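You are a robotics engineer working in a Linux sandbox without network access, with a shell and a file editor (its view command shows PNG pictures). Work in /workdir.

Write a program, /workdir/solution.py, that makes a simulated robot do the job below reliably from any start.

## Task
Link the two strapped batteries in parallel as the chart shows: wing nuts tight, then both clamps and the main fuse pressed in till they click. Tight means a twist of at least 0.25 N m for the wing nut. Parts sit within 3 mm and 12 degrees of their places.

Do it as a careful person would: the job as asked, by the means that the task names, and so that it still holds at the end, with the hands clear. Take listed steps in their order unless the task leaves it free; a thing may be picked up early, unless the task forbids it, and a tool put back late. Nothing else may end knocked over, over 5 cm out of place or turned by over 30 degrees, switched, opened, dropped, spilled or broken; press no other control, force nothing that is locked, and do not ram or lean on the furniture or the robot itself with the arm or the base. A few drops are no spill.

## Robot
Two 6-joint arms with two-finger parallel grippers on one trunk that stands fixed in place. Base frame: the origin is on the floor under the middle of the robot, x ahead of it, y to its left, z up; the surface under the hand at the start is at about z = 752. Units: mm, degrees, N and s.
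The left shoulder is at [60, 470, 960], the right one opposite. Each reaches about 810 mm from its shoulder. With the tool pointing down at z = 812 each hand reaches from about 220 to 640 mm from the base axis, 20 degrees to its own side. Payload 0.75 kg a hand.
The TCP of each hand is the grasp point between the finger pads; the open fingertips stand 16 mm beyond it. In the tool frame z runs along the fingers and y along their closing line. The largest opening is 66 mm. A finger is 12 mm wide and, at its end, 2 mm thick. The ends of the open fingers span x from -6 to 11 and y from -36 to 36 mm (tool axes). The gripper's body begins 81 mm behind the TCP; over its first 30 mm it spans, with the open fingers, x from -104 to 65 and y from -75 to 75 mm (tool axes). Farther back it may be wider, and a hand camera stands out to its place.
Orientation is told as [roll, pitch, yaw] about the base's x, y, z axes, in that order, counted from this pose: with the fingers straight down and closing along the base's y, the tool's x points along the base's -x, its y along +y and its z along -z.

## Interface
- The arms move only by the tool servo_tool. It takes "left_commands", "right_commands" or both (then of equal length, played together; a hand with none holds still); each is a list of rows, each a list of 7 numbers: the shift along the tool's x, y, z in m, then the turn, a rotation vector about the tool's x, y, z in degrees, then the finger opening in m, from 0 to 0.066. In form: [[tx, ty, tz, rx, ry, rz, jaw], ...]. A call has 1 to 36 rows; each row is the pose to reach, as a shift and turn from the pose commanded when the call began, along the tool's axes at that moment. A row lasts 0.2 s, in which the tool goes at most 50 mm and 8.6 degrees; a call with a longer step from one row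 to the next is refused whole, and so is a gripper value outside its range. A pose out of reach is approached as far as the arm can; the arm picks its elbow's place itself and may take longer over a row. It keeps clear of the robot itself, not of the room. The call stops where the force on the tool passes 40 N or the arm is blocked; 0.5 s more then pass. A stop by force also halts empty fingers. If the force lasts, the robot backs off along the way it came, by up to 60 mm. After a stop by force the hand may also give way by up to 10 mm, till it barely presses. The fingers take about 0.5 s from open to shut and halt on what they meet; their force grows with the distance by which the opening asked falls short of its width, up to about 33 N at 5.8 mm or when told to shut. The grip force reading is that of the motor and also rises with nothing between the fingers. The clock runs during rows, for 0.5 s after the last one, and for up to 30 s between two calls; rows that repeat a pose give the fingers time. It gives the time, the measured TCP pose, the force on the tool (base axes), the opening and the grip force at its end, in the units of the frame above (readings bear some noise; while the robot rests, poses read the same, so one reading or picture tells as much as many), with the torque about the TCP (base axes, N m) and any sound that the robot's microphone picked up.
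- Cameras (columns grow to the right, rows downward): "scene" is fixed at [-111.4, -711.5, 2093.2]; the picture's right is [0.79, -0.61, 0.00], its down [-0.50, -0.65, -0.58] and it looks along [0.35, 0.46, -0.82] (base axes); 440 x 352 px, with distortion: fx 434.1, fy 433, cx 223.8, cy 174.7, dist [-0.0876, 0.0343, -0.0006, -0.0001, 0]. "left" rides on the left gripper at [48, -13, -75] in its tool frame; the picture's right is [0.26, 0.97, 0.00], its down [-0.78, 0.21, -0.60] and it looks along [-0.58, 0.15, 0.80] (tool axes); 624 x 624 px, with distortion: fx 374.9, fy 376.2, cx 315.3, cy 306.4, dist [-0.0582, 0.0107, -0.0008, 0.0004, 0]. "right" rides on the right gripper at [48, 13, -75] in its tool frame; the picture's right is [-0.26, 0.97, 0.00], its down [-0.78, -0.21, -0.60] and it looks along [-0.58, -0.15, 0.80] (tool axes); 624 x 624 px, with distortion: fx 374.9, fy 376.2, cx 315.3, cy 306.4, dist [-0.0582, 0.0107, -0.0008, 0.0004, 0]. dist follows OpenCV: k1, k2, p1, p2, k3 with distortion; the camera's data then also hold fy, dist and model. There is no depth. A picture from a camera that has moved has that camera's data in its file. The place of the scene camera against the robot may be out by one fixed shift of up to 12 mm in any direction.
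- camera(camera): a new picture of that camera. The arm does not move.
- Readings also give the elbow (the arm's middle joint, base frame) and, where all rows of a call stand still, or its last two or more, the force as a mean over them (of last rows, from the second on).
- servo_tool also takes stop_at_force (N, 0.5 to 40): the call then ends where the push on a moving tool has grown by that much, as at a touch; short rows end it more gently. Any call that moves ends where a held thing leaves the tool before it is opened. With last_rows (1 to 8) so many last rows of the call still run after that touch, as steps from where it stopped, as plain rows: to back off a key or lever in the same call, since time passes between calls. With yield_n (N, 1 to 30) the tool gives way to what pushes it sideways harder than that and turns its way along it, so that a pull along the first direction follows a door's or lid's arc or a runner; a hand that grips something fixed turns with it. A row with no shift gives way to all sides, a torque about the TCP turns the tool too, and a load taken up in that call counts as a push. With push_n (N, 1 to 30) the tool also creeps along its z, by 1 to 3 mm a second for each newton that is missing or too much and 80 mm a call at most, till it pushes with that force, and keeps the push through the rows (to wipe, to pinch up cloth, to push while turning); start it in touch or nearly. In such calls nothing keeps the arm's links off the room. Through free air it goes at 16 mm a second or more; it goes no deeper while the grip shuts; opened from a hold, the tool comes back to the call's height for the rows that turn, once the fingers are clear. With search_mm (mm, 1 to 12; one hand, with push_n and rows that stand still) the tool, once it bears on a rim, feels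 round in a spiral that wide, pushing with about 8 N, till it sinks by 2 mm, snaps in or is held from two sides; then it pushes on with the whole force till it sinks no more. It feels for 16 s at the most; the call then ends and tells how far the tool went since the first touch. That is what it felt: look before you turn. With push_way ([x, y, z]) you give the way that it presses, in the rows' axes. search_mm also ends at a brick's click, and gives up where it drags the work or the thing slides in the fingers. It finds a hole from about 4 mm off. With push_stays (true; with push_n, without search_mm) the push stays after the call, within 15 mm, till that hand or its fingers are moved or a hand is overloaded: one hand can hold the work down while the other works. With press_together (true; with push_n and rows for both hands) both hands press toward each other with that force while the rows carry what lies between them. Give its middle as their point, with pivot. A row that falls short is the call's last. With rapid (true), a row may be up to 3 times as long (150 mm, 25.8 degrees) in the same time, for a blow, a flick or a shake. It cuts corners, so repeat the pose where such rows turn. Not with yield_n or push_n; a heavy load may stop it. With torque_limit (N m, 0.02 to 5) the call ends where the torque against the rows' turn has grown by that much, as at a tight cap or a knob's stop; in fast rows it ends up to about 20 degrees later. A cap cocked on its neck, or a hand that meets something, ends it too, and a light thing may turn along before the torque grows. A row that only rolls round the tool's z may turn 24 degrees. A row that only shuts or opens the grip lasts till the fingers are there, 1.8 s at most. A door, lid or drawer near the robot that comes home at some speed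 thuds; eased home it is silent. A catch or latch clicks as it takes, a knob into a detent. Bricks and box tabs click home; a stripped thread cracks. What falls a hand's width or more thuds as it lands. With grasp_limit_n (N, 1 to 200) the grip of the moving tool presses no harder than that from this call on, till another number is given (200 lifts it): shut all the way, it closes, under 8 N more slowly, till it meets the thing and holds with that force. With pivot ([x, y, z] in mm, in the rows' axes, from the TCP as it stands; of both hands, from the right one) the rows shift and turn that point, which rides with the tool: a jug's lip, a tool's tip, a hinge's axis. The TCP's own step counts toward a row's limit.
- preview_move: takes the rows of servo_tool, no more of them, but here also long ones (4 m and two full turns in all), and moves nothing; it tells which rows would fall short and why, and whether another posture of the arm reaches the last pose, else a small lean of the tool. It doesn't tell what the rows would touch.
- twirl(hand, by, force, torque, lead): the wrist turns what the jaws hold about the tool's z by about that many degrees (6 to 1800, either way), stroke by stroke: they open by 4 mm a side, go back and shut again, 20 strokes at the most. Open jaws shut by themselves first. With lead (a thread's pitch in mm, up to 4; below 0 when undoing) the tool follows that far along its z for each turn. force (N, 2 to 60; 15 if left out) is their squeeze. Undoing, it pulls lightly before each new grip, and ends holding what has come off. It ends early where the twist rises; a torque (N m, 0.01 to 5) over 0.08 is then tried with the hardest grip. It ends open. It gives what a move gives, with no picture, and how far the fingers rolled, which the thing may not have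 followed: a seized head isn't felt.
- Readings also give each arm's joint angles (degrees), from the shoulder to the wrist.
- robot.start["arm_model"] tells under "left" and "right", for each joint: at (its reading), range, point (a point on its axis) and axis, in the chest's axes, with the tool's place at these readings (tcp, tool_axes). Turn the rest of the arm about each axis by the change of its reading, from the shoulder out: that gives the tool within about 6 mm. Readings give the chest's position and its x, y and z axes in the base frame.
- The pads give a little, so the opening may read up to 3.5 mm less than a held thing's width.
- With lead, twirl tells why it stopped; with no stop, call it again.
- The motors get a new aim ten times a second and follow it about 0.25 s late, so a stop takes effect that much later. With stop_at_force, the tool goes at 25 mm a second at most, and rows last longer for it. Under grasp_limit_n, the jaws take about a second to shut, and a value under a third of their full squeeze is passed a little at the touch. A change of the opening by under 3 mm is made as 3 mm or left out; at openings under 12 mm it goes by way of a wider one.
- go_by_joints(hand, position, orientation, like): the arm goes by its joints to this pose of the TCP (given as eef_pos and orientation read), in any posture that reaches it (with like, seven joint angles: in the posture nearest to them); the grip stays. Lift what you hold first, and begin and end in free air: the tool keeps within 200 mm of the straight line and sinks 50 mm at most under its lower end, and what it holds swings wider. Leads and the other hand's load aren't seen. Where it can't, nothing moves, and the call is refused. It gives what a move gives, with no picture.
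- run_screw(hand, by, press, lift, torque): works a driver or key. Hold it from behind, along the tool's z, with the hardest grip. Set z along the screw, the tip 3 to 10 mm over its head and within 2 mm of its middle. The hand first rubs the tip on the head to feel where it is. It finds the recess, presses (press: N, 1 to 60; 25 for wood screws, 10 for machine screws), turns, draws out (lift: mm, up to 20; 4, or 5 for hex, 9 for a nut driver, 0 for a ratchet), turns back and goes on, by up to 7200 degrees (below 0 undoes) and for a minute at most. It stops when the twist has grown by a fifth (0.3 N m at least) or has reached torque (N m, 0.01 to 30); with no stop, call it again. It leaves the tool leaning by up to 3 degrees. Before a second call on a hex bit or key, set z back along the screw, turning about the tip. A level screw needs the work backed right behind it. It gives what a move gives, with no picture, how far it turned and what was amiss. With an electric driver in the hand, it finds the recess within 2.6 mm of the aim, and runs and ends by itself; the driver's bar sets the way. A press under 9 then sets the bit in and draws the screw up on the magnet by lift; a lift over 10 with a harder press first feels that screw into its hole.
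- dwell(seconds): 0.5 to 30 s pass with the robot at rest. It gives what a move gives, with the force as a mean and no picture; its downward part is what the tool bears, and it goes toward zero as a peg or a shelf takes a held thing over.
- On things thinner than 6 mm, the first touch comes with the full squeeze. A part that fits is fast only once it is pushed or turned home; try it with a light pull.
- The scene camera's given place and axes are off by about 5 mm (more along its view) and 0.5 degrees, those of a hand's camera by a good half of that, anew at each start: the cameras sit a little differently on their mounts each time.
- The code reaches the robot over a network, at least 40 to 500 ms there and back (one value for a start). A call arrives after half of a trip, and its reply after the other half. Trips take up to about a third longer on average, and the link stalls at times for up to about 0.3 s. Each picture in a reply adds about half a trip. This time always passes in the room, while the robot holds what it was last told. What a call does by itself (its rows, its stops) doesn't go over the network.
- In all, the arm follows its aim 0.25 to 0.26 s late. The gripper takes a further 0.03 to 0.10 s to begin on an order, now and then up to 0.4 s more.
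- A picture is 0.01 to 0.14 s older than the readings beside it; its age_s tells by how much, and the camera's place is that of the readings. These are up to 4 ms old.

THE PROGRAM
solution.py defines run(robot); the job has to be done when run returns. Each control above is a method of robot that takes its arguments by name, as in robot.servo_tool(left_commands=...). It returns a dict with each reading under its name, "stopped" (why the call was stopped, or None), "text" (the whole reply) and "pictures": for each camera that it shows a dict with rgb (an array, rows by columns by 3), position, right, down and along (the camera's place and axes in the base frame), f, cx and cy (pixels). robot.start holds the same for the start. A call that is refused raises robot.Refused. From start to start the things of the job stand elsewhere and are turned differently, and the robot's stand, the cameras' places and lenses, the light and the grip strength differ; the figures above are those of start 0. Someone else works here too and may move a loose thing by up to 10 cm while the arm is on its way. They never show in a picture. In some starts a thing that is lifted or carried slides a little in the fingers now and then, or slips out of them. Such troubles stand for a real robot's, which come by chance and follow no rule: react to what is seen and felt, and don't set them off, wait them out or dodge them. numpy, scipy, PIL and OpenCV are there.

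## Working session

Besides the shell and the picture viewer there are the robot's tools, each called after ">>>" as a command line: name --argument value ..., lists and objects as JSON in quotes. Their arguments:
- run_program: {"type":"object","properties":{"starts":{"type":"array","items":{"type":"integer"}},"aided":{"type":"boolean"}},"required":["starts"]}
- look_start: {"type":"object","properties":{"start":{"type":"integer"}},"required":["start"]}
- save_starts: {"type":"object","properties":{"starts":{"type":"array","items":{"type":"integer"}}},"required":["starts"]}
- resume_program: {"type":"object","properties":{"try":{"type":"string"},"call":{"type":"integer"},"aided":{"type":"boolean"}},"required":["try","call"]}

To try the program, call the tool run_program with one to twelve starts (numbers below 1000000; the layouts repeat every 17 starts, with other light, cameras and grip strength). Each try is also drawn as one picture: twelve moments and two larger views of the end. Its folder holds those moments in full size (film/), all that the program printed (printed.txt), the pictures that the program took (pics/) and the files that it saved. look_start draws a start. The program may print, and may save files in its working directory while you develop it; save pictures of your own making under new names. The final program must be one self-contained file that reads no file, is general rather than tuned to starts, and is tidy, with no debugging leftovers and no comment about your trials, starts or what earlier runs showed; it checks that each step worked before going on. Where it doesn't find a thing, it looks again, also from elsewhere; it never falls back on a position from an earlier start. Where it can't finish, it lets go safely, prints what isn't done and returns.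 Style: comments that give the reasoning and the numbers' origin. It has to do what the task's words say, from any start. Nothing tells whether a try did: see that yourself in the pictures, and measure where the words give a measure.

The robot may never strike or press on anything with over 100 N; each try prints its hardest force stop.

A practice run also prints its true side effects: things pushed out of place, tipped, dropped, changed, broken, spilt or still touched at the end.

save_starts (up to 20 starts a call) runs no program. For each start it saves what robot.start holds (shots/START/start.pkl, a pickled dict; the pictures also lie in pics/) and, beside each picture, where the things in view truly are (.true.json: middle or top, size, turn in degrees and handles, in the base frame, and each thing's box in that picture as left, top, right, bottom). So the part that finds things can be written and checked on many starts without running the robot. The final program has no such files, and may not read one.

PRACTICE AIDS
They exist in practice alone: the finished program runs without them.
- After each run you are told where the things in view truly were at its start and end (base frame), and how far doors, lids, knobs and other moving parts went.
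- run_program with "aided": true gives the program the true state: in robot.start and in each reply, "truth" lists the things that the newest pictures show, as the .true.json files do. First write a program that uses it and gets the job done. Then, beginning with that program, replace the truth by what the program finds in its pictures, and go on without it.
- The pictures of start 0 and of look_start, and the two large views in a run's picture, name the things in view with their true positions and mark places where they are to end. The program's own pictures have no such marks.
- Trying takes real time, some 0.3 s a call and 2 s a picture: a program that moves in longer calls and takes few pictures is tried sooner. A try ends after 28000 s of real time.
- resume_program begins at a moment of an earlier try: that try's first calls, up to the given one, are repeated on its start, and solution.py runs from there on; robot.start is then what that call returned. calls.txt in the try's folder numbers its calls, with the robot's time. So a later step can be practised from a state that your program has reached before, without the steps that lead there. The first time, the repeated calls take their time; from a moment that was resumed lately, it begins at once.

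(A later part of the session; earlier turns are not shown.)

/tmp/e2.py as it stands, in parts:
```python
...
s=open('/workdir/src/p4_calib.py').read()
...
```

```bash
cd /workdir && cat src/p4*.py
```

```text
# ------------------------------------------------------------------ calibration
# The motors read each joint with a fixed error (degrees at the wrist), and each hand camera sits a
# few mm off its given place. A Kalman filter learns both, with the batteries' pose, from every
# picture that shows the batteries or the fingers.

ARM_NOISE = spread(0.5, 0.5, 0.5, 0.12, 0.12, 0.12)     # what fixed errors leave unexplained
FINGER_NOISE = spread(0.2, 0.2, 0.3, 0.5, 0.5, 0.5)


def camera_pose(picture):
    axes = np.array([picture["right"], picture["down"], picture["along"]]).T
    return pose(picture["position"], Rotation.from_matrix(axes).as_matrix())


class Calibration:
    JOINTS = {"left": slice(0, 6), "right": slice(12, 18)}
    MOUNT = {"left": slice(6, 12), "right": slice(18, 24)}
    BANK = slice(24, 28)                                # x, y, z and yaw of the battery pair

    def __init__(self, mounts):
        self.given_mounts = mounts
        # The task puts the batteries' tray at about z = 752; their washers are 170 mm higher.
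        self.state = np.r_[np.zeros(24), 450.0, 0.0, 922.0, 0.0]
        arm = [0.6, 0.7, 0.9, 2.5, 2.5, 2.5, 3.0, 3.0, 3.5, 0.35, 0.35, 0.35]
        self.covariance = spread(*arm, *arm, 150, 150, 2, 5)

    def true_tool(self, hand, read, joints, state=None):
        errors = (self.state if state is None else state)[self.JOINTS[hand]]
        return forward(hand, joints + errors) @ inv(forward(hand, joints)) @ read

    def read_tool(self, hand, tool, like):
        """What the motors read when the tool truly has this pose."""
        joints = backward(hand, tool, like)
        return forward(hand, joints - self.state[self.JOINTS[hand]]) @ inv(forward(hand, joints)) @ tool

    def mount(self, hand, state=None):
        return nudged(self.given_mounts[hand], (self.state if state is None else state)[self.MOUNT[hand]])

    def bank(self, state=None):
        x, y, z, yaw = (self.state if state is None else state)[self.BANK]
        return upright((x, y, z), yaw)

    def _slope(self, model, state):
        frame = model(state)
        steps = 1e-3 * np.eye(len(state))
        return frame, np.array([change_to(frame, model(state + step)) for step in steps]).T / 1e-3

    def expect(self, model):
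        """The pose that model(state) gives, with its covariance."""
        frame, slope = self._slope(model, self.state)
        return frame, slope @ self.covariance @ slope.T

    def learn(self, model, match, noise):
        """Takes in a measured pose, unless it lies far outside what is known (6 sigma)."""
        weight = match.information @ inv(np.eye(6) + noise @ match.information)
        known, state = inv(self.covariance), self.state
        for _ in range(3):
            frame, slope = self._slope(model, state)
            total = known + slope.T @ weight @ slope
            miss = change_to(frame, match.pose)
            step = np.linalg.solve(total, slope.T @ weight @ miss + known @ (self.state - state))
            state, miss = state + step, miss - slope @ step
        surprise = miss @ weight @ miss + (state - self.state) @ known @ (state - self.state)
        if surprise < 36:
            self.state, self.covariance = state, inv(total)
        return surprise < 36


class View(Picture):
    """A hand camera's picture, placed in the base frame by the calibration."""

    def __init__(self, data, calibration, hand, joints, opening):
        super().__init__(data)
        self.calibration, self.hand = calibration, hand
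        self.read = camera_pose(data) @ inv(calibration.given_mounts[hand])
        self.joints = backward(hand, self.read, joints)
        self.fingers = finger_shape(opening)
        self._place()

    def _camera(self, state=None):
        return (self.calibration.true_tool(self.hand, self.read, self.joints, state)
                @ self.calibration.mount(self.hand, state))

    def _place(self):
        self.tool = self.calibration.true_tool(self.hand, self.read, self.joints)
        self.camera = self._camera()
        self.screens[:1] = [(self.fingers, inv(self.calibration.mount(self.hand)), 1.0)]

    def _finger_model(self, state):
        return inv(self.calibration.mount(self.hand, state))

    def finger_guesses(self):
        """Poses at which the fingers' outline seems to fit."""
        guess, covariance = self.calibration.expect(self._finger_model)
        bare = self.unscreened()
        return [bare.match(self.fingers, [shifted(guess, Z * depth)], 0.6 * covariance + FINGER_NOISE, 2).pose
                for depth in (-8, -4, 0, 4, 8)]

    def finger_match(self, guess):
        """The fingers' fit near a guess, and its worth. The cut-outs in them have edges too, which fit as
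        well 7 mm farther off; but only the true outline has the light room beside it."""
        bare = self.unscreened()
        found = bare.refine(self.fingers, guess, guess, 4 * FINGER_NOISE, 2.5)
        _, _, pixels, normals, _ = bare.outline(self.fingers, found.pose)
        u, v = np.clip(np.rint(pixels + 4 * normals), 0, self.size - 1).astype(int).T
        return found, found.share * (self.channels[v, u, 0] ** 2).sum() / max(len(u), 1)

    def unscreened(self):
        bare = copy(self)
        bare.screens = []
        return bare

    def learn_fingers(self, found):
        """Takes the camera's seat from the fingers' outline."""
        self.calibration.learn(self._finger_model, found, FINGER_NOISE)

    def _bank_model(self, state):
        return inv(self._camera(state)) @ self.calibration.bank(state)

    def bank_match(self):
        guess, covariance = self.calibration.expect(self._bank_model)
        return self.match(BATTERIES, [guess], covariance + 4 * carried(ARM_NOISE, guess[:3, 3]))

    def learn_bank(self, found=None):
        found = found or self.bank_match()
        learnt = (found.share > 0.65 and found.count > 20 and self.calibration.learn(
            self._bank_model, found, carried(ARM_NOISE, found.pose[:3, 3])))
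        self._place()
        return learnt

    def find(self, shape, guesses, covariance, keep=3):
        """Fits a shape near guesses in the base frame; the match's pose is in the base frame too."""
        back = inv(self.camera)
        found = self.match(shape, [back @ guess for guess in guesses], in_axes(covariance, back[:3, :3]), keep)
        return found._replace(pose=self.camera @ found.pose,
                              information=in_axes(found.information, self.camera[:3, :3]))

    def find_askew(self, shape, guess):
        """Fits a shape that may lie on something: a little nearer or farther, and sloping."""
        ray = guess[:3, 3] - self.camera[:3, 3]
        ray /= max(-ray[2], 0.3 * norm(ray))
        guesses = [turned_about(shifted(guess, ray * depth), guess[:3, 3], guess[:3, 1] * slope)
                   for depth in (0, -10, 10) for slope in (0, -12, 12)]
        return self.find(shape, guesses, spread(4, 4, 4, 6, 6, 6), 2)

    def on_level(self, pixels, height):
        """Where the rays through these pixels meet a level plane."""
        rays = self.rays(pixels) @ self.camera[:3, :3].T
        return self.camera[:3, 3] + rays * (height - self.camera[2, 3]) / np.minimum(rays[:, 2:], -1e-3)

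    def mask(self, colour, width=0):
        """The pixels of a colour, judged by hue or against their neighbours, not by the light's strength."""
        r, g, b = cv2.GaussianBlur(self.rgb.astype(np.float32), (0, 0), 1.0).transpose(2, 0, 1)
        if colour == ANY:
            return g >= 0
        if colour == RED:
            return (r > 1.55 * g + 8) & (g - b < 0.25 * (r - b))
        if colour == YELLOW:
            return (g > 1.4 * b + 8) & (r > 0.95 * g) & (r < 1.6 * g)
        window = np.ones((int(width) | 1,) * 2, np.uint8)
        if colour == LIGHT:
            return g > 1.4 * cv2.morphologyEx(g, cv2.MORPH_OPEN, window) + 8
        return g < 0.6 * cv2.morphologyEx(g, cv2.MORPH_CLOSE, window)

    def share_of(self, colour, points):
        """The share of the points in view that show a colour."""
        points = at(inv(self.camera), points)
        u, v = np.rint(self.pixels(points[self.shows(points)])).astype(int).T
        return self.mask(colour)[v, u].sum() / max(len(u), 1)

    def reddened(self, part, frame):
        """Whether what is taken for a dark part is really its red twin."""
        return part.colour == DARK and self.share_of(RED, at(frame, part.inside)) > 0.6

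    def first_bank_match(self):
        """Finds the batteries anywhere in the picture. A brass washer on a red plate is a + stud of
        either battery; the right choice explains the more edges."""
        red, yellow = self.mask(RED), self.mask(YELLOW)
        _, _, stats, centres = cv2.connectedComponentsWithStats(yellow.astype(np.uint8))
        back, bank = inv(self.camera), self.calibration.bank()
        best = Match(back @ bank, np.zeros((6, 6)), 0.0, 0.0)
        for (left, top, width, height, area), centre in zip(stats[1:], centres[1:]):
            around = np.s_[max(0, top - 8):top + height + 8, max(0, left - 8):left + width + 8]
            if area < 40 or red[around].mean() < 0.15:
                continue
            washer = self.on_level(centre, bank[2, 3])[0]
            ray = unit(at(back, washer))
            # Before calibration the camera may lean by 4 degrees, which misjudges the washer's distance.
            doubt = spread(1.5, 1.5, 1.5, 3.5, 3.5, 3.5)
            doubt[:3, :3] += 12.0 ** 2 * np.outer(ray, ray)
            for y in (TERMINAL_Y, -TERMINAL_Y):
                guess = back @ shifted(bank, washer - at(bank, (-STUD_X, y, 0)))
                found = self.match(BATTERIES, [guess], carried(doubt, guess[:3, 3] - at(back, washer)), 4)
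                found = self.refine(BATTERIES, found.pose, found.pose, spread(9, 9, 9, 3, 3, 3), 6)
                if found.share * found.count > best.share * best.count:
                    best = found
        return best

    def scan(self, part, level, wanted, askew=False):
        """Fits of a part that lies on a level, or askew near it, wherever wanted(points) allows; the best first."""
        back, step = inv(self.camera), 2
        scale = self.focal[0] / max(self.camera[2, 3] - level, 120)          # px per mm, roughly
        mask = self.mask(part.colour, (16 if part.colour == LIGHT else 75) * scale)
        rows, columns = np.nonzero(mask[::step, ::step])
        if not len(rows):
            return []
        anchor = at(part.rest, part.inside[0])
        seeds = self.on_level(step * np.c_[columns, rows], level + anchor[2])
        seeds = seeds[np.unique(np.rint(seeds / 2.5), axis=0, return_index=True)[1]]
        seeds = seeds[wanted(seeds) & self.shows(at(back, seeds), 10)]

        def coloured(points):
            u, v = np.moveaxis(np.clip(np.rint(self.pixels(at(back, points))), 0, self.size - 1).astype(int), -1, 0)
            return mask[v, u].sum(-1)

        def wrong_colours(frame, shifts):
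            """A cable may well pass beside a part, so that counts for little."""
            beside = coloured(at(frame, part.outside) + shifts) / max(len(part.outside), 1)
            return (len(part.inside) - coloured(at(frame, part.inside) + shifts)
                    + np.minimum(12 * beside, 1.5) + 12 * np.maximum(beside - 0.4, 0))

        # The outline changes little within 100 mm, so each such tile shares one.
        tiles, tries = np.floor(seeds[:, :2] / 100), []
        for tile in np.unique(tiles, axis=0):
            places = seeds[(tiles == tile).all(1)]
            middle = places[norm(places - places.mean(0), axis=1).argmin()]
            shifts = (places - middle)[:, None]
            for yaw in range(0, part.period, 12):
                frame = upright(middle - turn(Z * yaw) @ anchor, yaw) @ part.rest
                wrong = wrong_colours(frame, shifts)
                likely = np.flatnonzero(wrong < 5)
                _, points, _, normals, kinds = self.outline(part.shape, back @ frame) if len(likely) else [[]] * 5
                if len(points) > 15:
                    some = np.linspace(0, len(points) - 1, 60).astype(int)
                    pixels = self.pixels(at(back, at(frame, points[some]) + shifts[likely]))
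                    merits = self.merit(pixels, normals[some], kinds[some], max(1.5, round(scale)))
                    merits = merits - 0.15 * wrong[likely]
                    tries += [(merits[k], shifted(frame, shifts[likely[k], 0])) for k in np.argsort(-merits)[:6]]
        spots = []                       # the ten likeliest, each with up to four different turns
        for _, frame in sorted(tries, key=lambda one: -one[0]):
            spot = next((spot for spot in spots if norm(frame[:3, 3] - spot[0][:3, 3]) < 14), None)
            if spot is None:
                spots += [[frame]] * (len(spots) < 10)
            elif len(spot) < 4 and all(norm(change_to(frame, other) / [4, 4, 4, 20, 20, 20]) > 1 for other in spot):
                spot.append(frame)
        doubt = spread(2, 2, 2.5, 2, 2, 7)
        fits = [self.find(part.shape, spot, doubt, 1) for spot in spots]
        if askew:
            fits = [self.find_askew(part.shape, fit.pose) for fit in sorted(fits, key=lambda fit: -fit.share)[:4]]
        fits = [fit._replace(share=fit.share - 0.1 * wrong_colours(fit.pose, 0)) for fit in fits
                if fit.count > 30 and wanted(fit.pose[None, :3, 3])[0]]
        return sorted(fits, key=lambda fit: -fit.share)


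def disc(radius):
    return cv2.getStructuringElement(cv2.MORPH_ELLIPSE, (2 * radius + 1,) * 2)


class Overhead:
    """What some pictures show on a level, mapped from above: where it is taken by something black or
    coloured (or wasn't seen), and where it is rough with the edges of something grey."""
    CORNER, STEP, SIZE = np.array([150, -760]), 1.5, (434, 1014)

    def __init__(self, views, level, wanted):
        places = np.dstack(np.indices(self.SIZE)) * self.STEP + self.CORNER
        self.grid = np.dstack([places, np.full(self.SIZE, level + 7)])
        inside = wanted(self.grid.reshape(-1, 3))
        count, taken, rough = np.zeros((3, *self.SIZE), np.float32)
        for view in views:
            points, seen = at(inv(view.camera), self.grid.reshape(-1, 3)), inside.copy()
            seen[inside] = view.shows(points[inside])
            seen = seen.reshape(self.SIZE)
            if not seen.any():
                continue
            pixels = view.pixels(points).reshape(*self.SIZE, 2).astype(np.float32)
            logs = np.log(cv2.remap(cv2.GaussianBlur(view.rgb.astype(np.float32), (0, 0), 0.8), pixels, None, 1) + 10)
            r, g, b = (logs - np.median(logs[seen], axis=0)).transpose(2, 0, 1)
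            black = (g < cv2.morphologyEx(g, cv2.MORPH_CLOSE, disc(14)) - 0.55) | (g < -1)
            solid = cv2.morphologyEx(black.astype(np.uint8), cv2.MORPH_OPEN, disc(2)) | (abs(r - b) > 0.25)
            count, taken = count + seen, taken + seen * solid
            rough += (np.hypot(*np.gradient(g)) > 0.05) & (cv2.dilate(solid | ~seen, disc(3)) == 0)
        self.taken, self.rough = np.where(count > 0, taken / np.maximum(count, 1), 1), rough / (count + 0.5)

    def cells(self, points):
        return tuple(np.clip((points[:, :2] - self.CORNER) // self.STEP, 0, np.array(self.SIZE) - 1).astype(int).T)

    def bare(self, points):
        """Which points have nothing within 45 mm."""
        return cv2.blur(self.taken + self.rough, (60, 60))[self.cells(points)] < 0.02

    def specks(self):
        """Rough patches of a wing nut's size, each with its merit. Thin lines are the edges of larger things."""
        rough = cv2.morphologyEx(cv2.GaussianBlur(self.rough, (0, 0), 1.5), cv2.MORPH_OPEN, disc(4))
        merit = cv2.GaussianBlur(rough, (0, 0), 7) - 1.5 * cv2.GaussianBlur(rough, (0, 0), 22)
        peaks = (merit == cv2.dilate(merit, disc(15))) & (merit > 0.02)
        return list(zip(merit[peaks], self.grid[peaks]))
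```

```bash
cd /workdir && cat src/p2_vision.py | sed -n 60,295p
```

```text
    def cone(self, a, b, radius_a, radius_b, kind, solid=True, step=None):
        """The side of a cylinder or cone; its outline depends on the eye's place."""
        a, b = np.asarray(a, float), np.asarray(b, float)
        if kind != HIDDEN:
            self.cones.append((a, b, radius_a, radius_b, kind, self._fractions(norm(b - a), step)))
        if solid:
            axis = unit(b - a)
            first = X if abs(axis[0]) < 0.9 else Z
            angles = np.arange(12)[:, None] * np.pi / 6
            radial = np.cos(angles) * first + np.sin(angles) * np.cross(axis, first)
            self.block(np.r_[a + radius_a * radial, b + radius_b * radial], HIDDEN, HIDDEN)
        return self

    def block(self, corners, outline, crease=ANY, step=None, keep=None):
        """A convex solid; keep(points) picks the part of its edges that is really there."""
        corners = np.asarray(corners, float)
        hull = ConvexHull(corners)
        self.solids.append(np.unique(hull.equations.round(6), axis=0))
        if outline == HIDDEN and crease == HIDDEN:
            return self
        edges = {}
        for i, triangle in enumerate(hull.simplices):
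            for k, j in enumerate(hull.neighbors[i]):
                if j > i and hull.equations[i, :3] @ hull.equations[j, :3] < 0.95:
                    edges[tuple(sorted(np.delete(triangle, k)))] = hull.equations[[i, j], :3]
        for (i, j), faces in sorted(edges.items()):
            a, b = corners[i], corners[j]
            points = a + (b - a) * self._fractions(norm(b - a), step)
            points = points[keep(points)] if keep else points
            self._add(points, unit(b - a), faces.sum(0), *faces, outline, crease)
        return self

    def samples(self, eye):
        """Points, tangents, outward directions and kinds of the edges, seen from the eye."""
        rows = np.concatenate(self.rows) if self.rows else np.zeros((0, 17))
        to_eye = unit(eye - rows[:, :3])
        facing = [(rows[:, k:k + 3] * to_eye).sum(1) for k in (9, 12)]
        kinds = np.where(np.minimum(*facing) > 0.08, rows[:, 16], rows[:, 15])
        kinds[(np.maximum(*facing) < 0.08) & rows[:, 9:12].any(1)] = HIDDEN
        parts = [np.c_[rows[:, :9], kinds]]
        for a, b, radius_a, radius_b, kind, fractions in self.cones:
            axis = unit(b - a)
            across = eye - a - axis * ((eye - a) @ axis)
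            radius_at_eye = radius_a + (radius_b - radius_a) * ((eye - a) @ axis) / norm(b - a)
            lean = radius_at_eye / max(norm(across), 1e-6)
            for side in (1, -1):
                radial = (np.clip(lean, -1, 1) * unit(across)
                          + side * np.sqrt(max(0, 1 - lean ** 2)) * np.cross(axis, unit(across)))
                start, end = a + radius_a * radial, b + radius_b * radial
                rest = np.r_[unit(end - start), radial, kind if abs(lean) < 0.7 else HIDDEN]
                parts.append(np.c_[start + (end - start) * fractions, np.tile(rest, (len(fractions), 1))])
        rows = np.concatenate(parts)
        return rows[:, :3], rows[:, 3:6], rows[:, 6:9], rows[:, 9].astype(int)

    def hides(self, eye, points, margin=-0.25):
        """Which of the points lie behind a solid, grown by the margin."""
        hidden = np.zeros(len(points), bool)
        for planes in self.solids:
            start = planes[:, :3] @ eye + planes[:, 3] - margin
            rate = (points - eye) @ planes[:, :3].T
            with np.errstate(divide="ignore", invalid="ignore"):
                crossing = -start / rate
            enters = np.where(rate < 0, crossing, 0).max(1)
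            leaves = np.where(rate >= 0, crossing, 1).min(1)
            hidden |= np.maximum(enters, 0) < np.minimum(leaves, 1)
        return hidden


def box(xs, ys, zs):
    return np.array([(x, y, z) for x in xs for y in ys for z in zs], float)


def rectangle(x0, x1, y0, y1, z):
    return np.array([(x0, y0, z), (x1, y0, z), (x1, y1, z), (x0, y1, z)], float)


# A fitted pose; share is the part of the visible edge samples that found their edge, count their number.
Match = namedtuple("Match", "pose information share count")


class Picture:
    """One camera picture, with the search for edges in it. Points are in the camera's frame."""

    def __init__(self, data):
        self.rgb = np.ascontiguousarray(data["rgb"])
        self.focal = np.array([data["f"], data.get("fy", data["f"])])
        self.centre = np.array([data["cx"], data["cy"]])
        self.dist = np.array(data.get("dist", np.zeros(5)), float)
        self.size = np.array(self.rgb.shape[1::-1])
        self.channels = cv2.GaussianBlur(self.rgb.astype(np.float32), (0, 0), 0.7) @ CHANNELS.T
        self._slopes = {}
        self.screens = []                # (shape, its pose in the camera's frame, margin): in the way

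    def pixels(self, points):
        flat = points[..., :2] / np.maximum(points[..., 2:], 5.0)
        x, y = flat[..., 0], flat[..., 1]
        k1, k2, p1, p2 = self.dist[:4]
        r2 = np.minimum(x * x + y * y, 2.0)
        skew = np.stack([2 * p1 * x * y + p2 * (r2 + 2 * x * x), p1 * (r2 + 2 * y * y) + 2 * p2 * x * y], -1)
        return (flat * (1 + k1 * r2 + k2 * r2 ** 2)[..., None] + skew) * self.focal + self.centre

    def rays(self, pixels):
        matrix = np.array([[self.focal[0], 0, self.centre[0]], [0, self.focal[1], self.centre[1]], [0, 0, 1]])
        flat = cv2.undistortPoints(np.asarray(pixels, float).reshape(-1, 1, 2), matrix, self.dist)[:, 0]
        return np.c_[flat, np.ones(len(flat))]

    def shows(self, points, border=4):
        pixels = self.pixels(points)
        seen = (points[:, 2] > 20) & (pixels > border).all(1) & (pixels < self.size - 1 - border).all(1)
        for shape, frame, margin in self.screens:
            back = inv(frame)
            seen[seen] = ~shape.hides(back[:3, 3], at(back, points[seen]), margin)
        return seen

    def outline(self, shape, frame):
        """The shape's visible edge samples: index, point, pixel, outward normal in the picture, kind."""
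        eye = inv(frame)[:3, 3]
        points, tangents, outs, kinds = shape.samples(eye)
        index = np.flatnonzero((kinds != HIDDEN) & self.shows(at(frame, points)))
        index = index[~shape.hides(eye, points[index])]
        pixels, ahead, beside = (self.pixels(at(frame, points[index] + 0.2 * step))
                                 for step in (0, tangents[index], outs[index]))
        normals = unit(ahead - pixels)[:, ::-1] * [1, -1]
        normals *= np.where((normals * (beside - pixels)).sum(1) < 0, -1, 1)[:, None]
        return index, points[index], pixels, normals, kinds[index]

    def edges(self, pixels, normals, kinds, reach):
        """For each sample, how far along its normal the likeliest edge lies, and how clear it is (0 to 1)."""
        half = int(np.ceil(reach)) + 2
        steps = np.arange(-half, half + 1.0)
        tangents = normals[:, ::-1] * [1, -1]
        grid = pixels[:, None] + steps[:, None] * normals[:, None]
        profile = np.mean([cv2.remap(self.channels, (grid + side * tangents[:, None]).astype(np.float32), None,
                                     cv2.INTER_LINEAR, borderMode=cv2.BORDER_REPLICATE)
                           for side in (-1.3, 0, 1.3)], 0)
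        rows = np.arange(len(pixels))
        values = profile[rows, :, KIND_CHANNEL[kinds]]
        # Contrast as a share of the brightness there, so that shade and sunlight weigh alike.
        fall = (values[:, :-2] - values[:, 2:]) / (profile[:, :, 0].mean(1, keepdims=True) + 25)
        fall = np.where(KIND_SIGN[kinds, None] == 0, abs(fall), fall * KIND_SIGN[kinds, None])
        middle = fall[:, 1:-1]
        peaks = (middle >= fall[:, :-2]) & (middle > fall[:, 2:]) & (middle > 0)
        merit = peaks * np.sqrt(abs(middle)) * np.exp(-0.7 * (steps[2:-2] / reach) ** 2)
        best = merit.argmax(1)
        before, top, after = (fall[rows, best + k] for k in range(3))
        offset = steps[best + 2] + np.clip(0.5 * (after - before) / np.maximum(2 * top - before - after, 1e-6), -1, 1)
        # Grain makes steps of about 2 %; from 8 % on an edge is beyond doubt.
        return offset, np.clip((top - 0.02) / 0.06, 0, 1) * peaks[rows, best]

    def slopes(self, blur):
        """The channels' gradients at this blur, as shares of the brightness."""
        if blur not in self._slopes:
            smooth = cv2.GaussianBlur(self.channels, (0, 0), blur)
            level = cv2.GaussianBlur(self.channels[..., :1], (0, 0), 2 * blur)[..., None] + 25
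            self._slopes[blur] = np.stack([2 * blur * np.gradient(smooth, axis=k) / level for k in (1, 0)], -1)
        return self._slopes[blur]

    def merit(self, pixels, normals, kinds, blur):
        """For each try, a row of pixels, how well the blurred picture's edges agree with the samples (0 to 1)."""
        u, v = np.moveaxis(np.clip(np.rint(pixels), 0, self.size - 1).astype(int), -1, 0)
        slope = self.slopes(blur)[v, u, KIND_CHANNEL[kinds]]
        fall = -(slope * normals).sum(-1)
        fall = np.where(KIND_SIGN[kinds] == 0, abs(fall), fall * KIND_SIGN[kinds])
        askew = abs(slope[..., 0] * normals[:, 1] - slope[..., 1] * normals[:, 0])
        return np.sqrt(np.clip((fall - askew) / 0.12, 0, 1)).mean(-1)

    def _motion(self, frame, points):
        """How the points' pixels move with each of the six changes of the pose."""
        placed = at(frame, points)
        moves = [np.tile(axis, (len(points), 1)) for axis in np.eye(3)]
        moves += [np.cross(np.radians(axis), placed - frame[:3, 3]) for axis in np.eye(3)]
        return (self.pixels(placed + 0.01 * np.array(moves)) - self.pixels(placed)).transpose(1, 2, 0) / 0.01

    def candidates(self, shape, guess, covariance, keep):
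        """Likely poses near the guess, from random tries on the blurred picture, and how near they are (px)."""
        _, points, pixels, normals, kinds = self.outline(shape, guess)
        if len(points) < 8:
            return [], 0
        some = np.linspace(0, len(points) - 1, min(len(points), 90)).astype(int)
        points, pixels, normals, kinds = points[some], pixels[some], normals[some], kinds[some]
        root = np.linalg.cholesky(covariance + 1e-9 * np.eye(6))
        motion = self._motion(guess, points) @ root
        doubt = np.median(norm(np.einsum("ni,nik->nk", normals, motion), axis=1))
        if doubt < 2:
            return [guess], 2 + 1.5 * doubt
        blur = 1.5 if doubt < 12 else 2.5
        random = np.random.default_rng(0)

        def merit(tries):
            moved = pixels + (tries @ motion.reshape(-1, 6).T).reshape(len(tries), -1, 2)
            return self.merit(moved, normals, kinds, blur) - 0.003 * (tries ** 2).sum(1)

        tries = 1.2 * random.standard_normal((int(np.clip(25 * doubt ** 2, 600, 9000)), 6))
        best = tries[np.argsort(-merit(tries))[:24]]
        for scatter in (0.25, 0.15, 0.08):
            near = best[:, None] + scatter * random.standard_normal((len(best), 50, 6))
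            near[:, 0] = best
            best = near[np.arange(len(best)), merit(near.reshape(-1, 6)).reshape(len(best), -1).argmax(1)]
        chosen = []
        for one in best[np.argsort(-merit(best))]:
            if all(norm(motion @ (one - other), axis=1).mean() > 2 * blur for other in chosen):
                chosen.append(one)
        return [nudged(guess, root @ one) for one in chosen[:keep]], 2.5 * blur

    def refine(self, shape, frame, guess, covariance, reach):
        """Pulls the pose onto the edges. Gives it with its information matrix and the edges' support."""
        prior = inv(covariance + 1e-9 * np.eye(6))
        for reach in (reach, max(0.6 * reach, 2.5), 2.5, 2.0):
            _, points, pixels, normals, kinds = self.outline(shape, frame)
            if len(points) < 8:
                return Match(frame, np.zeros((6, 6)), 0.0, 0.0)
            offsets, clear = self.edges(pixels, normals, kinds, reach)
            motion = np.einsum("ni,nik->nk", normals, self._motion(frame, points))
            step = np.zeros(6)
            for softness in (1.0, 0.5, 0.3, 0.3):
                # Neighbouring samples err together: each counts for 0.7 px, and 80 of them at most.
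                weights = clear / (1 + ((offsets - motion @ step) / (softness * reach)) ** 2) ** 2
                weights *= min(1, 80 / len(points)) / 0.7 ** 2
                information = motion.T @ (motion * weights[:, None])
                step = np.linalg.solve(information + prior,
                                       motion.T @ (weights * offsets) + prior @ change_to(frame, guess))
            frame = nudged(frame, step)
        support = clear * np.exp(-((offsets - motion @ step) / 1.3) ** 2)
        return Match(frame, information, support.mean(), support.sum())

    def match(self, shape, guesses, covariance, keep=3):
        """The shape's best pose near any of the guesses."""
        best = Match(guesses[0], np.zeros((6, 6)), 0.0, 0.0)
        for guess in guesses:
            starts, reach = self.candidates(shape, guess, covariance, keep)
            for start in starts:
                found = self.refine(shape, start, guess, covariance, reach)
                if found.share * np.sqrt(found.count) > best.share * np.sqrt(best.count):
                    best = found
        return best
```

```bash
cd /workdir && sed -n 1,260p src/p6_job.py
```

```text
# ------------------------------------------------------------------ finding and picking

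# The corners of the gripper's body (tool frame): the rail, the block opposite the camera, the camera,
# the fingers' roots and the wrist. The points halfway between them stand for its edges.
BODY = np.concatenate([box((-17, 17), (-75, 75), (-75, -98)), box((-105,), (-22, 22), (-98,)),
                       box((-115,), (-22, 22), (-120, -150)), box((55,), (-25, 25), (-73,)),
                       box((65,), (-25, 25), (-83, -110)), box((-28, 28), (-45, 45), (-50,)),
                       box((-35, 35), (-35, 35), (-200,))])
BODY = np.unique((BODY[:, None] + BODY).reshape(-1, 3) / 2, axis=0)

# Boxes to keep the body off (batteries' frame): the table, the batteries, their ridge, the chart, the posts.
OBSTACLES = np.array([[(-900, -900, -400), (900, 900, -TABLE_BELOW_WASHERS)], [(-165, -186, -400), (165, 186, -2)],
                      [(-40, -186, -400), (40, 186, 11)], [(225, -215, -400), (600, 215, 300)]]
                     + [[(x - 8, y - 8, -400), (x + 8, y + 8, POST_HEIGHT)]
                        for x in (POST_X, -POST_X) for y in (TERMINAL_Y, -TERMINAL_Y)], float)

# The robot keeps its gripper out of this box round the arm's own base (from the shoulder; from preview_move).
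ARM_BASE = np.array([[(-200, -150, -400), (122, 150, -60)]], float)

EASY_STRETCH = 580.0        # beyond it the robot's own solver trails the rows
MOST_BEND = JOINT_HIGH[4] - 8
# A way to hold a part: the tool's pose in the part's frame, and how awkward it is for the arm.
Hold = namedtuple("Hold", "tool strain")


EASY, AWKWARD = 2.5, 20.0                               # limits of the strain
PAD = np.array([4.0, 0.0, 12.0])                        # the middle of the pads' lower end


def fingertips(jaw):
    return box(FINGER_TIP_X, np.outer((-1, 1), (jaw / 2, jaw / 2 + 3)).ravel(), (FINGER_TIP_Z,))


def low_hold(point, yaw, tilt, lean=0.0, jaw=12.0):
    """The tool with its pads over a point and their lowest corner just above that point's level."""
    tool = aimed(point, yaw, tilt, lean, PAD)
    return shifted(tool, Z * (point[2] + 0.5 - at(tool, fingertips(jaw))[:, 2].min()))


def distance_to(boxes, points):
    """The least distance of any point from any box; below zero inside one."""
    beyond = np.maximum(boxes[:, 0] - points[:, None], points[:, None] - boxes[:, 1])
    return (norm(np.maximum(beyond, 0), axis=-1) + np.minimum(beyond.max(-1), 0)).min()


def posture(arm, tool, spin=0.0):
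    """The joints for a pose, with the wrist's two rolling joints together as near as may be to a spin."""
    joints = backward(arm.hand, tool)
    joints[5] = spin + wrap(joints[3] + joints[5] - spin) - joints[3]
    return joints


def easiest(holds):
    return min(holds, key=lambda hold: hold.strain)


def bearing(arm, point):
    return heading(point - shoulder(arm.hand))


def backed_off(tool, distance):
    """A pose on the way to a grasp. Mostly back along the fingers, it keeps the part in the picture."""
    return shifted(tool, distance * unit(0.4 * Z - tool[:3, 2]))


TRAVEL_HEIGHT = 85.0        # of the TCP over the washers
CARRY_HEIGHT = 58.0         # likewise, with a small part: just over the terminals, it won't bounce far if it slips
LIFTED = 150.0              # likewise, with a link that hangs 100 mm lower, or for a move that may sink by 50


class Bench:
    """The two arms at the table: calibration, searching and picking."""

    def __init__(self, robot):
        self.rig = Rig(robot)
        self.left, self.right = self.rig.left, self.rig.right
        self.obstacles = OBSTACLES
        self.sources = {}                # for a hand that holds something, the tool's pose where it took it
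        self.views = {}                  # each arm's latest pictures of the table (True) and of the batteries (False)
        self.nearby = {}                 # for each hand, the batteries' pose as it last showed where the hand works
        self.snapped = {}                # for each part that has snapped in, the count of pops till then
        self.retry = False               # whether the present step has been begun before

    @property
    def bank(self):
        return self.rig.calibration.bank()

    @property
    def table(self):
        return self.bank[2, 3] - TABLE_BELOW_WASHERS

    def up_top(self, point):
        return point[2] > self.table + TABLE_BELOW_WASHERS / 2

    def ground(self, point):
        """The point under another, on the table or on the batteries."""
        return np.r_[point[:2], self.bank[2, 3] - 1.5 if self.up_top(point) else self.table]

    def look(self, arm):
        view = arm.look()
        view.screens.append((BATTERY_BODY, inv(view.camera) @ self.bank, 0.0))
        return view

    # -------------------------------------------------------------- getting about

    def within_reach(self, arm, tool):
        """The pose with no more bend of the wrist than that has, drawn in as far as an easy stretch needs,
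        or moved out of the way of the arm's base."""
        joints = backward(arm.hand, tool)
        if joints[4] > MOST_BEND:
            tool = pose(tool[:3, 3], forward(arm.hand, np.r_[joints[:4], MOST_BEND, joints[5]])[:3, :3])
        wrist = at(tool, -Z * WRIST_TO_TCP) - shoulder(arm.hand)
        excess = norm(wrist[:2]) - np.sqrt(EASY_STRETCH ** 2 - wrist[2] ** 2)
        return shifted(tool, X * max(4 - self.base_gap(arm, tool), 0) - way(heading(wrist)) * max(excess, 0))

    def raised(self, arm, tool, height=TRAVEL_HEIGHT):
        return self.within_reach(arm, shifted(tool, Z * max(self.bank[2, 3] + height - tool[2, 3], 0)))

    def gap(self, tool):
        """How far the gripper's body stays from the fixed things."""
        return distance_to(self.obstacles, at(inv(self.bank) @ tool, BODY))

    def base_gap(self, arm, tool):
        """How far it stays from the arm's base, as the robot reckons it."""
        if tool[0, 3] > 420:
            return 50.0
        read = self.rig.calibration.read_tool(arm.hand, tool, None)
        return distance_to(ARM_BASE + shoulder(arm.hand), at(read, BODY))

    def occupy(self, place, radius, height):
        """Adds a part that now sits at a place on the batteries to the things to keep off."""
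        self.obstacles = np.r_[self.obstacles, [place + [(-radius, -radius, 0), (radius, radius, height)]]]

    def rise(self, arm, height, drawing=0.0):
        """Lifts the hand off the work, drawing it back along the fingers by a share of that, and makes sure
        that it got there before it goes on sideways."""
        lift = Z * max(height, 0) - arm.tool[:3, 2] * [1, 1, 0] * np.clip(height, 0, 30) * drawing
        # A stretched arm draws in only once its fingertips are over what stands behind them.
        freed, target = shifted(arm.tool, lift * 14 / max(height, 14)), self.within_reach(arm, shifted(arm.tool, lift))
        for _ in range(4):
            arm.go(*([freed] if arm.tool[2, 3] < freed[2, 3] - 6 else []), target, speed=12)
            if arm.tool[2, 3] > target[2, 3] - 6:
                return
            note("not risen", change_to(target, arm.tool), arm.force)
            arm.doubt = 1.0
            if norm(arm.force[:2]) > 12 and arm not in self.sources:
                # Friction holds a finger that is pressed against something: give way to the push.
                arm.go(shifted(arm.tool, 6 * unit(arm.force * [1, 1, 0])), jaw=arm.opening - 4, speed=12)
        if arm.tool[2, 3] < target[2, 3] - 0.6 * height - 6:
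            raise Trouble(f"the {arm.hand} hand is caught")

    def travel(self, arm, target, jaw=None, speed=36.0, height=TRAVEL_HEIGHT):
        """Goes straight to a pose if the way is open, else up, across and down."""
        way_there = interpolated(arm.aim, target, 15, 8)
        tips = at(inv(self.bank), [at(tool, FINGERTIP) for tool in way_there])
        low = (abs(tips[:, :2]) < OBSTACLES[1, 1, :2] + 40).all(1) & (tips[:, 2] < height - 25)
        over = [self.raised(arm, arm.aim, height), self.raised(arm, target, height)]
        start, end = posture(arm, over[0], arm.joints[3] + arm.joints[5]), posture(arm, over[1])
        if abs((end - start)[[3, 5]].sum()) > 110:
            # The shortest turn might lead past the last joint's end, so the hand turns as the joints would.
            turns = [(share, forward(arm.hand, start + share * (end - start))[:3, :3]) for share in (1 / 3, 2 / 3)]
            over[1:1] = [self.within_reach(arm, pose(between(*over, share)[:3, 3], turned)) for share, turned in turns]
        if len(over) > 2 or low.any() or min(self.gap(tool) for tool in way_there) < 15:
            self.move(arm, *over, target, jaw=jaw, speed=speed)
        else:
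            self.move(arm, target, jaw=jaw, speed=speed)

    def carry(self, arm, held, goal):
        """Takes a held part to a pose, slowly and low."""
        self.travel(arm, self.within_reach(arm, goal @ inv(held)), speed=20, height=CARRY_HEIGHT)

    def move(self, arm, *targets, **options):
        stopped = arm.go(*targets, **options)
        if stopped:
            raise Trouble(f"the {arm.hand} arm was stopped: {stopped}")
        if norm(change_to(arm.tool, targets[-1])) > 35:
            raise Trouble(f"the {arm.hand} arm fell short of a pose")

    def park_pose(self, arm):
        return aimed(np.array([330, 430 * arm.side, 1070.0]))

    def park(self, arm):
        self.nearby.pop(arm.hand, None)
        self.travel(arm, self.park_pose(arm))
        if abs(arm.joints[3]) > 90:
            self.unwind(arm)

    def unwind(self, arm):
        """Goes to the parking place by the joints, which frees a wrist that has turned over or hit an end."""
        self.rise(arm, self.bank[2, 3] + LIFTED - arm.tool[2, 3])
        parked = self.park_pose(arm)
        self.rig.call("go_by_joints", hand=arm.hand, position=parked[:3, 3].tolist(), orientation=[0, 0, 0],
                      like=np.insert(backward(arm.hand, parked), 2, 0).tolist())
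        arm.lose_track()

    def strain(self, arm, tool):
        """How awkward a pose is: 1 is about the most that still works well."""
        joints, reach = posture(arm, tool), stretch(arm.hand, tool)
        gap, base_gap = self.gap(tool), self.base_gap(arm, tool)
        # A wrist that is nearly straight rolls wildly for a small turn, and may turn over.
        excess = np.array([(reach - 555) / 35, (35 - joints[4]) / 20, (joints[4] - 105) / 15, (joints[2] - 145) / 25,
                           (abs(joints[3]) - 70) / 25, (abs(joints[5]) - 135) / 30,
                           (25 - gap) / 20, (15 - base_gap) / 12])
        impossible = reach > FULL_REACH or abs(joints[5]) > JOINT_HIGH[5] - 5 or min(gap, base_gap) < 0
        return (np.maximum(excess, 0) ** 4).sum() + 50 * impossible

    def low_strain(self, arm, tool, jaw, overhead):
        """The strain of a grasp down on a level, where the open fingers need room too."""
        tips = at(tool, fingertips(jaw))
        return (self.strain(arm, tool) + 50 * (distance_to(self.obstacles, at(inv(self.bank), tips)) < 0)
                + (10 * overhead.taken[overhead.cells(tips)].mean() if overhead else 0))

    def viewing(self, arm, point, distance):
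        """An easy pose with a point this far before the fingertips, where they hide nothing."""
        yaw = bearing(arm, point)
        options = [(backed_off(aimed(point, yaw + swing, tilt, 0, FINGERTIP), distance), abs(swing) / 30)
                   for tilt in range(10, 50, 5) for swing in (0, -30, 30)]
        return self.within_reach(arm, min(options, key=lambda one: self.strain(arm, one[0]) + one[1])[0])

    # -------------------------------------------------------------- calibration

    def calibrate(self):
        arms = self.left, self.right
        self.rig.play({arm: arm.rows([self.park_pose(arm)]) for arm in arms})
        for arm in arms:
            self.measure_mount(arm)
            self.first_sight(arm)
            side, learnt = arm.side, 0
            # Widely different turns of the hand tell the joints' errors apart.
            for place, yaw, tilt, lean in (((-150, 110, 130), -70, 0, 0), ((-170, 90, 90), 50, 15, 0),
                                           ((0, 130, 90), -10, 27, -14), ((-160, 100, 70), -15, 5, 0)):
                tool = aimed(at(self.bank, np.array(place) * [1, side, 1]), yaw * side, tilt, lean * side)
                self.move(arm, self.within_reach(arm, tool))
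                view = arm.look()
                learnt += view.learn_bank(view.bank_match()) or view.learn_bank(view.first_bank_match())
            note("calibrated", arm.hand, learnt, self.rig.calibration.state[Calibration.JOINTS[arm.hand]], self.rig.calibration.state[Calibration.MOUNT[arm.hand]], self.bank[:3, 3])
            if learnt < 2:
                raise Trouble(f"the {arm.hand} camera could not be calibrated")
            self.move(arm, self.park_pose(arm))

    def measure_mount(self, arm):
        """Finds the camera's seat from the fingers' outline against the table, at three openings."""
        views = []
        for shift, jaw in (((0, -20, -150), 45), ((-30, -20, -100), 25), ((30, 0, 0), 66)):
            self.move(arm, shifted(self.park_pose(arm), np.array(shift) * [1, arm.side, 1]), jaw=jaw)
            views.append(arm.look())
        tries = [[view.finger_match(guess) for view in views] for view in views for guess in view.finger_guesses()]
        best = max(tries, key=lambda fits: sum(worth for _, worth in fits))
        note("fingers", [round(found.share, 2) for found, _ in best], sorted({round(sum(w for _, w in fits) / sum(w for _, w in best), 2) for fits in tries})[-4:])
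        if max(found.share for found, _ in best) < 0.5:
            raise Trouble(f"the {arm.hand} camera does not show the fingers")
        for view, (found, _) in zip(views, best):
            view.learn_fingers(found)

    def first_sight(self, arm):
        """Looks for the batteries from places along the table's front."""
        for shift in (70, 0, 140, -50):
            self.move(arm, self.within_reach(arm, aimed(np.array([285, self.bank[1, 3] + shift * arm.side, 1115]),
```

```bash
cd /workdir && sed -n 1,30p src/p2_vision.py; sed -n 260,275p src/p6_job.py; cat dev/pics.py; cat > dev/t70.py <<'E'
import sys,glob,os,numpy as np,cv2
from PIL import Image
# colour cast per camera per run: median chroma of bright pixels in the start pictures
for d in sorted(glob.glob('/workdir/runs/056_start*'))+sorted(glob.glob('/workdir/runs/055_start*'))+sorted(glob.glob('/workdir/runs/054_start*')):
    out=[]
    for cam in ('left','right'):
        fs=sorted(glob.glob(d+'/pics/*_%s.png'%cam))[:5]
        vals=[]
        for f in fs:
            im=np.asarray(Image.open(f).convert('RGB')).astype(float).reshape(-1,3)
            g=im.sum(1); m=(g>np.percentile(g,50))&(im.max(1)<250)
            if m.sum()<100: vals.append((0,0,0)); continue
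            vals.append((np.median(im[m,0]/im[m,1].clip(1)),np.median(im[m,2]/im[m,1].clip(1)),np.median(im[m,1])))
        out.append(' '.join('%.2f/%.2f'%v[:2] for v in vals))
    print(os.path.basename(d),' | '.join(out))
E
python dev/t70.py
```

```text
# ------------------------------------------------------------------ shapes and their edges
# Things are found by laying a wire model over a picture and pulling its edges onto the picture's.
# An edge's kind says how its inner side differs from its outer one.

ANY, LIGHT, DARK, RED, YELLOW, BLUE, UNYELLOW, HIDDEN = range(8)
KIND_CHANNEL = np.array([0, 0, 0, 1, 2, 2, 2])          # brightness, redness, yellowness
KIND_SIGN = np.array([0, 1, -1, 1, 1, -1, -1])
CHANNELS = np.array([[0.33, 0.34, 0.33], [1.0, -1.0, 0.0], [0.5, 0.5, -1.0]], np.float32)


class Shape:
    """Edge samples plus the convex solids that may hide them."""

    def __init__(self, step=2.0):
        self.step = step
        self.rows, self.cones, self.solids = [], [], []

    def _add(self, points, tangent, out, face1, face2, outline, crease):
        vectors = np.broadcast_arrays(points, tangent, out, face1, face2)
        self.rows.append(np.c_[np.hstack(vectors), np.tile([outline, crease], (len(points), 1))])

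    def _fractions(self, length, step=None):
        count = max(1, int(round(length / (step or self.step))))
        return (np.arange(count)[:, None] + 0.5) / count

    def line(self, a, b, out, kind, step=None):
        """An edge that shows from every side."""
        a, b = np.asarray(a, float), np.asarray(b, float)
            self.move(arm, self.within_reach(arm, aimed(np.array([285, self.bank[1, 3] + shift * arm.side, 1115]),
                                                        -20 * arm.side, 12)))
            view = arm.look()
            found = view.first_bank_match()
            note("first", found.share, found.count)
            if found.count > 200 and view.learn_bank(found):
                return
        raise Trouble("the batteries were not found")

    # -------------------------------------------------------------- searching

    def on_table(self, arm, points):
        """Which points lie on this arm's part of the table, off the batteries and not behind them."""
        x, y, _ = at(inv(self.bank), points).T
        return (((y * arm.side > np.where(x > 200, 260, 186)) | (x < -165) & (y * arm.side > -60))
                & (norm(points[:, :2] - shoulder(arm.hand)[:2], axis=1) < 760) & (points[:, 0] > 150))
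# pics.py RUN idx... [-c u,v,h] [-s] [-n]: pictures of an unaided run
import sys,glob,cv2,numpy as np,os; sys.path.insert(0,'/workdir/dev')
from mont import mont
a=sys.argv[1:];o={}
while len(a)>2 and a[-2] in('-c','-s','-n'): o[a[-2]]=a[-1];a=a[:-2]
run=glob.glob(f'/workdir/runs/{a[0]}*')[0];num=lambda f:int(os.path.basename(f).split('_')[0])
S=set()
for x in a[1:]: S|=set(range(int(x.split('-')[0]),int(x.split('-')[-1])+1))
F=sorted((f for f in glob.glob(run+'/pics/*.png') if num(f) in S and 'scene' not in f),key=num);ims=[]
for f in F:
    im=cv2.rotate((255*(cv2.imread(f)/255.)**.75).astype(np.uint8),cv2.ROTATE_180)
    if '-c' in o: u,v,h=map(int,o['-c'].split(','));im=im[max(0,v-h):v+h,max(0,u-h):u+h]
    ims.append(im)
mont(ims,int(o.get('-n',min(4,len(ims)))),'/workdir/view/a.png',float(o.get('-s',.5)),[os.path.basename(f)[:-4] for f in F])
056_start212 1.06/0.99 1.05/0.99 1.05/0.99 1.05/0.99 1.06/0.97 | 1.07/0.97 1.06/0.98 1.07/0.98 1.07/0.98 1.06/0.98
056_start213 1.03/1.03 1.02/1.05 1.02/1.04 1.02/1.04 1.05/1.00 | 1.04/0.99 1.06/0.97 1.06/0.97 1.06/0.97 1.03/0.99
056_start214 1.06/1.00 1.05/1.00 1.05/1.00 1.06/1.00 1.07/0.98 | 1.28/0.87 1.28/0.87 1.28/0.87 1.29/0.87 1.28/0.88
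056_start215 1.03/0.98 1.02/0.97 1.02/0.97 1.03/0.97 1.04/0.97 | 1.03/0.98 1.03/0.98 1.03/0.98 1.03/0.98 1.03/0.98
056_start216 1.01/1.03 1.00/1.04 1.00/1.04 1.01/1.04 1.03/1.01 | 1.05/0.96 1.05/0.96 1.06/0.96 1.06/0.96 1.04/0.97
056_start217 1.01/1.03 0.99/1.04 1.00/1.04 1.00/1.04 1.03/1.02 | 1.05/0.98 1.05/0.98 1.06/0.98 1.06/0.98 1.04/0.99
056_start218 1.04/0.98 1.03/0.99 1.02/0.99 1.03/0.99 1.05/0.96 | 1.07/0.97 1.06/0.97 1.07/0.97 1.07/0.97 1.06/0.98
056_start219 1.03/0.98 1.02/0.98 1.02/0.98 1.02/0.98 1.05/0.94 | 1.06/0.97 1.07/0.95 1.08/0.95 1.08/0.95 1.05/0.98
056_start220 1.06/1.00 1.05/1.00 1.05/1.01 1.07/1.00 1.07/0.98 | 1.13/0.93 1.13/0.92 1.14/0.92 1.15/0.92 1.13/0.92
056_start221 1.04/1.01 1.02/1.02 1.02/1.02 1.03/1.02 1.05/0.99 | 1.04/0.99 1.05/0.98 1.05/0.98 1.06/0.98 1.04/0.99
056_start222 1.07/0.95 1.06/0.96 1.07/0.96 1.07/0.95 1.08/0.95 | 1.06/0.96 1.06/0.96 1.06/0.96 1.06/0.96 1.06/0.96
056_start223 1.04/0.97 1.03/0.97 1.04/0.97 1.04/0.97 1.04/0.96 | 1.03/0.97 1.04/0.97 1.04/0.97 1.04/0.97 1.03/0.97
055_start200 0.98/0.98 0.96/0.99 0.97/0.99 0.98/0.98 0.99/0.97 | 1.06/0.95 1.05/0.95 1.06/0.95 1.07/0.95 1.07/0.95
055_start201 1.03/1.00 1.02/1.00 1.02/1.01 1.02/1.00 1.07/0.94 | 1.08/0.94 1.09/0.92 1.10/0.93 1.10/0.93 1.07/0.95
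055_start202 1.04/1.02 1.02/1.02 1.02/1.02 1.02/1.02 1.05/0.99 | 1.02/1.01 1.02/1.01 1.04/1.00 1.03/1.01 1.01/1.02
055_start203 1.05/0.99 1.06/0.99 1.06/0.99 1.07/0.99 1.07/0.98 | 1.08/0.97 1.08/0.96 1.09/0.96 1.09/0.96 1.07/0.96
055_start204 1.04/0.98 1.03/0.99 1.03/0.99 1.05/0.98 1.06/0.97 | 1.03/0.97 1.03/0.97 1.04/0.97 1.04/0.97 1.03/0.98
055_start205 1.01/0.98 1.01/0.99 1.01/0.99 1.01/0.99 1.04/0.97 | 1.01/0.97 1.02/0.95 1.03/0.95 1.02/0.95 1.00/0.98
055_start206 0.99/1.02 0.99/1.02 0.99/1.02 0.99/1.02 1.00/1.01 | 1.01/1.00 1.01/1.01 1.01/1.01 1.01/1.01 1.01/1.01
055_start207 1.04/0.96 1.03/0.96 1.03/0.95 1.04/0.95 1.04/0.95 | 1.06/0.95 1.06/0.95 1.06/0.95 1.06/0.95 1.06/0.96
055_start208 1.06/0.96 1.05/0.97 1.05/0.97 1.05/0.97 1.07/0.95 | 1.06/0.95 1.06/0.95 1.08/0.95 1.07/0.95 1.05/0.96
055_start209 1.07/0.98 1.07/0.97 1.07/0.97 1.07/0.97 1.08/0.97 | 1.08/0.95 1.08/0.94 1.08/0.94 1.09/0.94 1.08/0.95
055_start210 1.00/1.03 1.00/1.04 1.00/1.04 1.00/1.03 1.01/1.03 | 1.08/0.99 1.08/0.99 1.09/0.99 1.09/0.99 1.08/0.99
055_start211 1.02/0.98 1.02/0.98 1.02/0.99 1.02/0.98 1.03/0.96 | 1.02/0.97 1.02/0.96 1.02/0.96 1.02/0.97 1.01/0.97
054_start137 1.03/1.01 1.01/1.02 1.01/1.02 1.02/1.01 1.04/0.99 | 1.09/0.92 1.09/0.93 1.10/0.92 1.10/0.91 1.09/0.92
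054_start138 1.04/1.01 1.03/1.01 1.03/1.01 1.03/1.01 1.05/1.00 | 1.04/0.98 1.04/0.98 1.05/0.97 1.05/0.97 1.03/0.98
054_start139 1.09/0.93 1.07/0.93 1.08/0.93 1.09/0.93 1.09/0.92 | 1.05/0.94 1.05/0.95 1.05/0.94 1.05/0.95 1.06/0.95
054_start140 1.07/0.98 1.05/0.98 1.05/0.99 1.06/0.98 1.07/0.96 | 1.08/0.95 1.09/0.95 1.10/0.95 1.09/0.95 1.07/0.97
054_start141 1.08/0.99 1.08/1.00 1.08/1.00 1.08/0.99 1.09/0.98 | 1.06/1.00 1.06/1.00 1.07/1.00 1.07/1.00 1.06/1.00
054_start142 1.04/0.98 1.03/0.99 1.03/0.99 1.04/0.98 1.06/0.96 | 1.05/0.95 1.06/0.95 1.06/0.95 1.06/0.95 1.04/0.96
054_start144 1.07/0.95 1.07/0.95 1.07/0.96 1.07/0.95 1.08/0.94 | 1.07/0.95 1.06/0.95 1.07/0.95 1.07/0.95 1.07/0.95
054_start145 0.97/1.03 0.96/1.04 0.96/1.04 0.96/1.04 0.98/1.01 | 1.07/0.97 1.07/0.97 1.07/0.97 1.07/0.97 1.06/0.97
```

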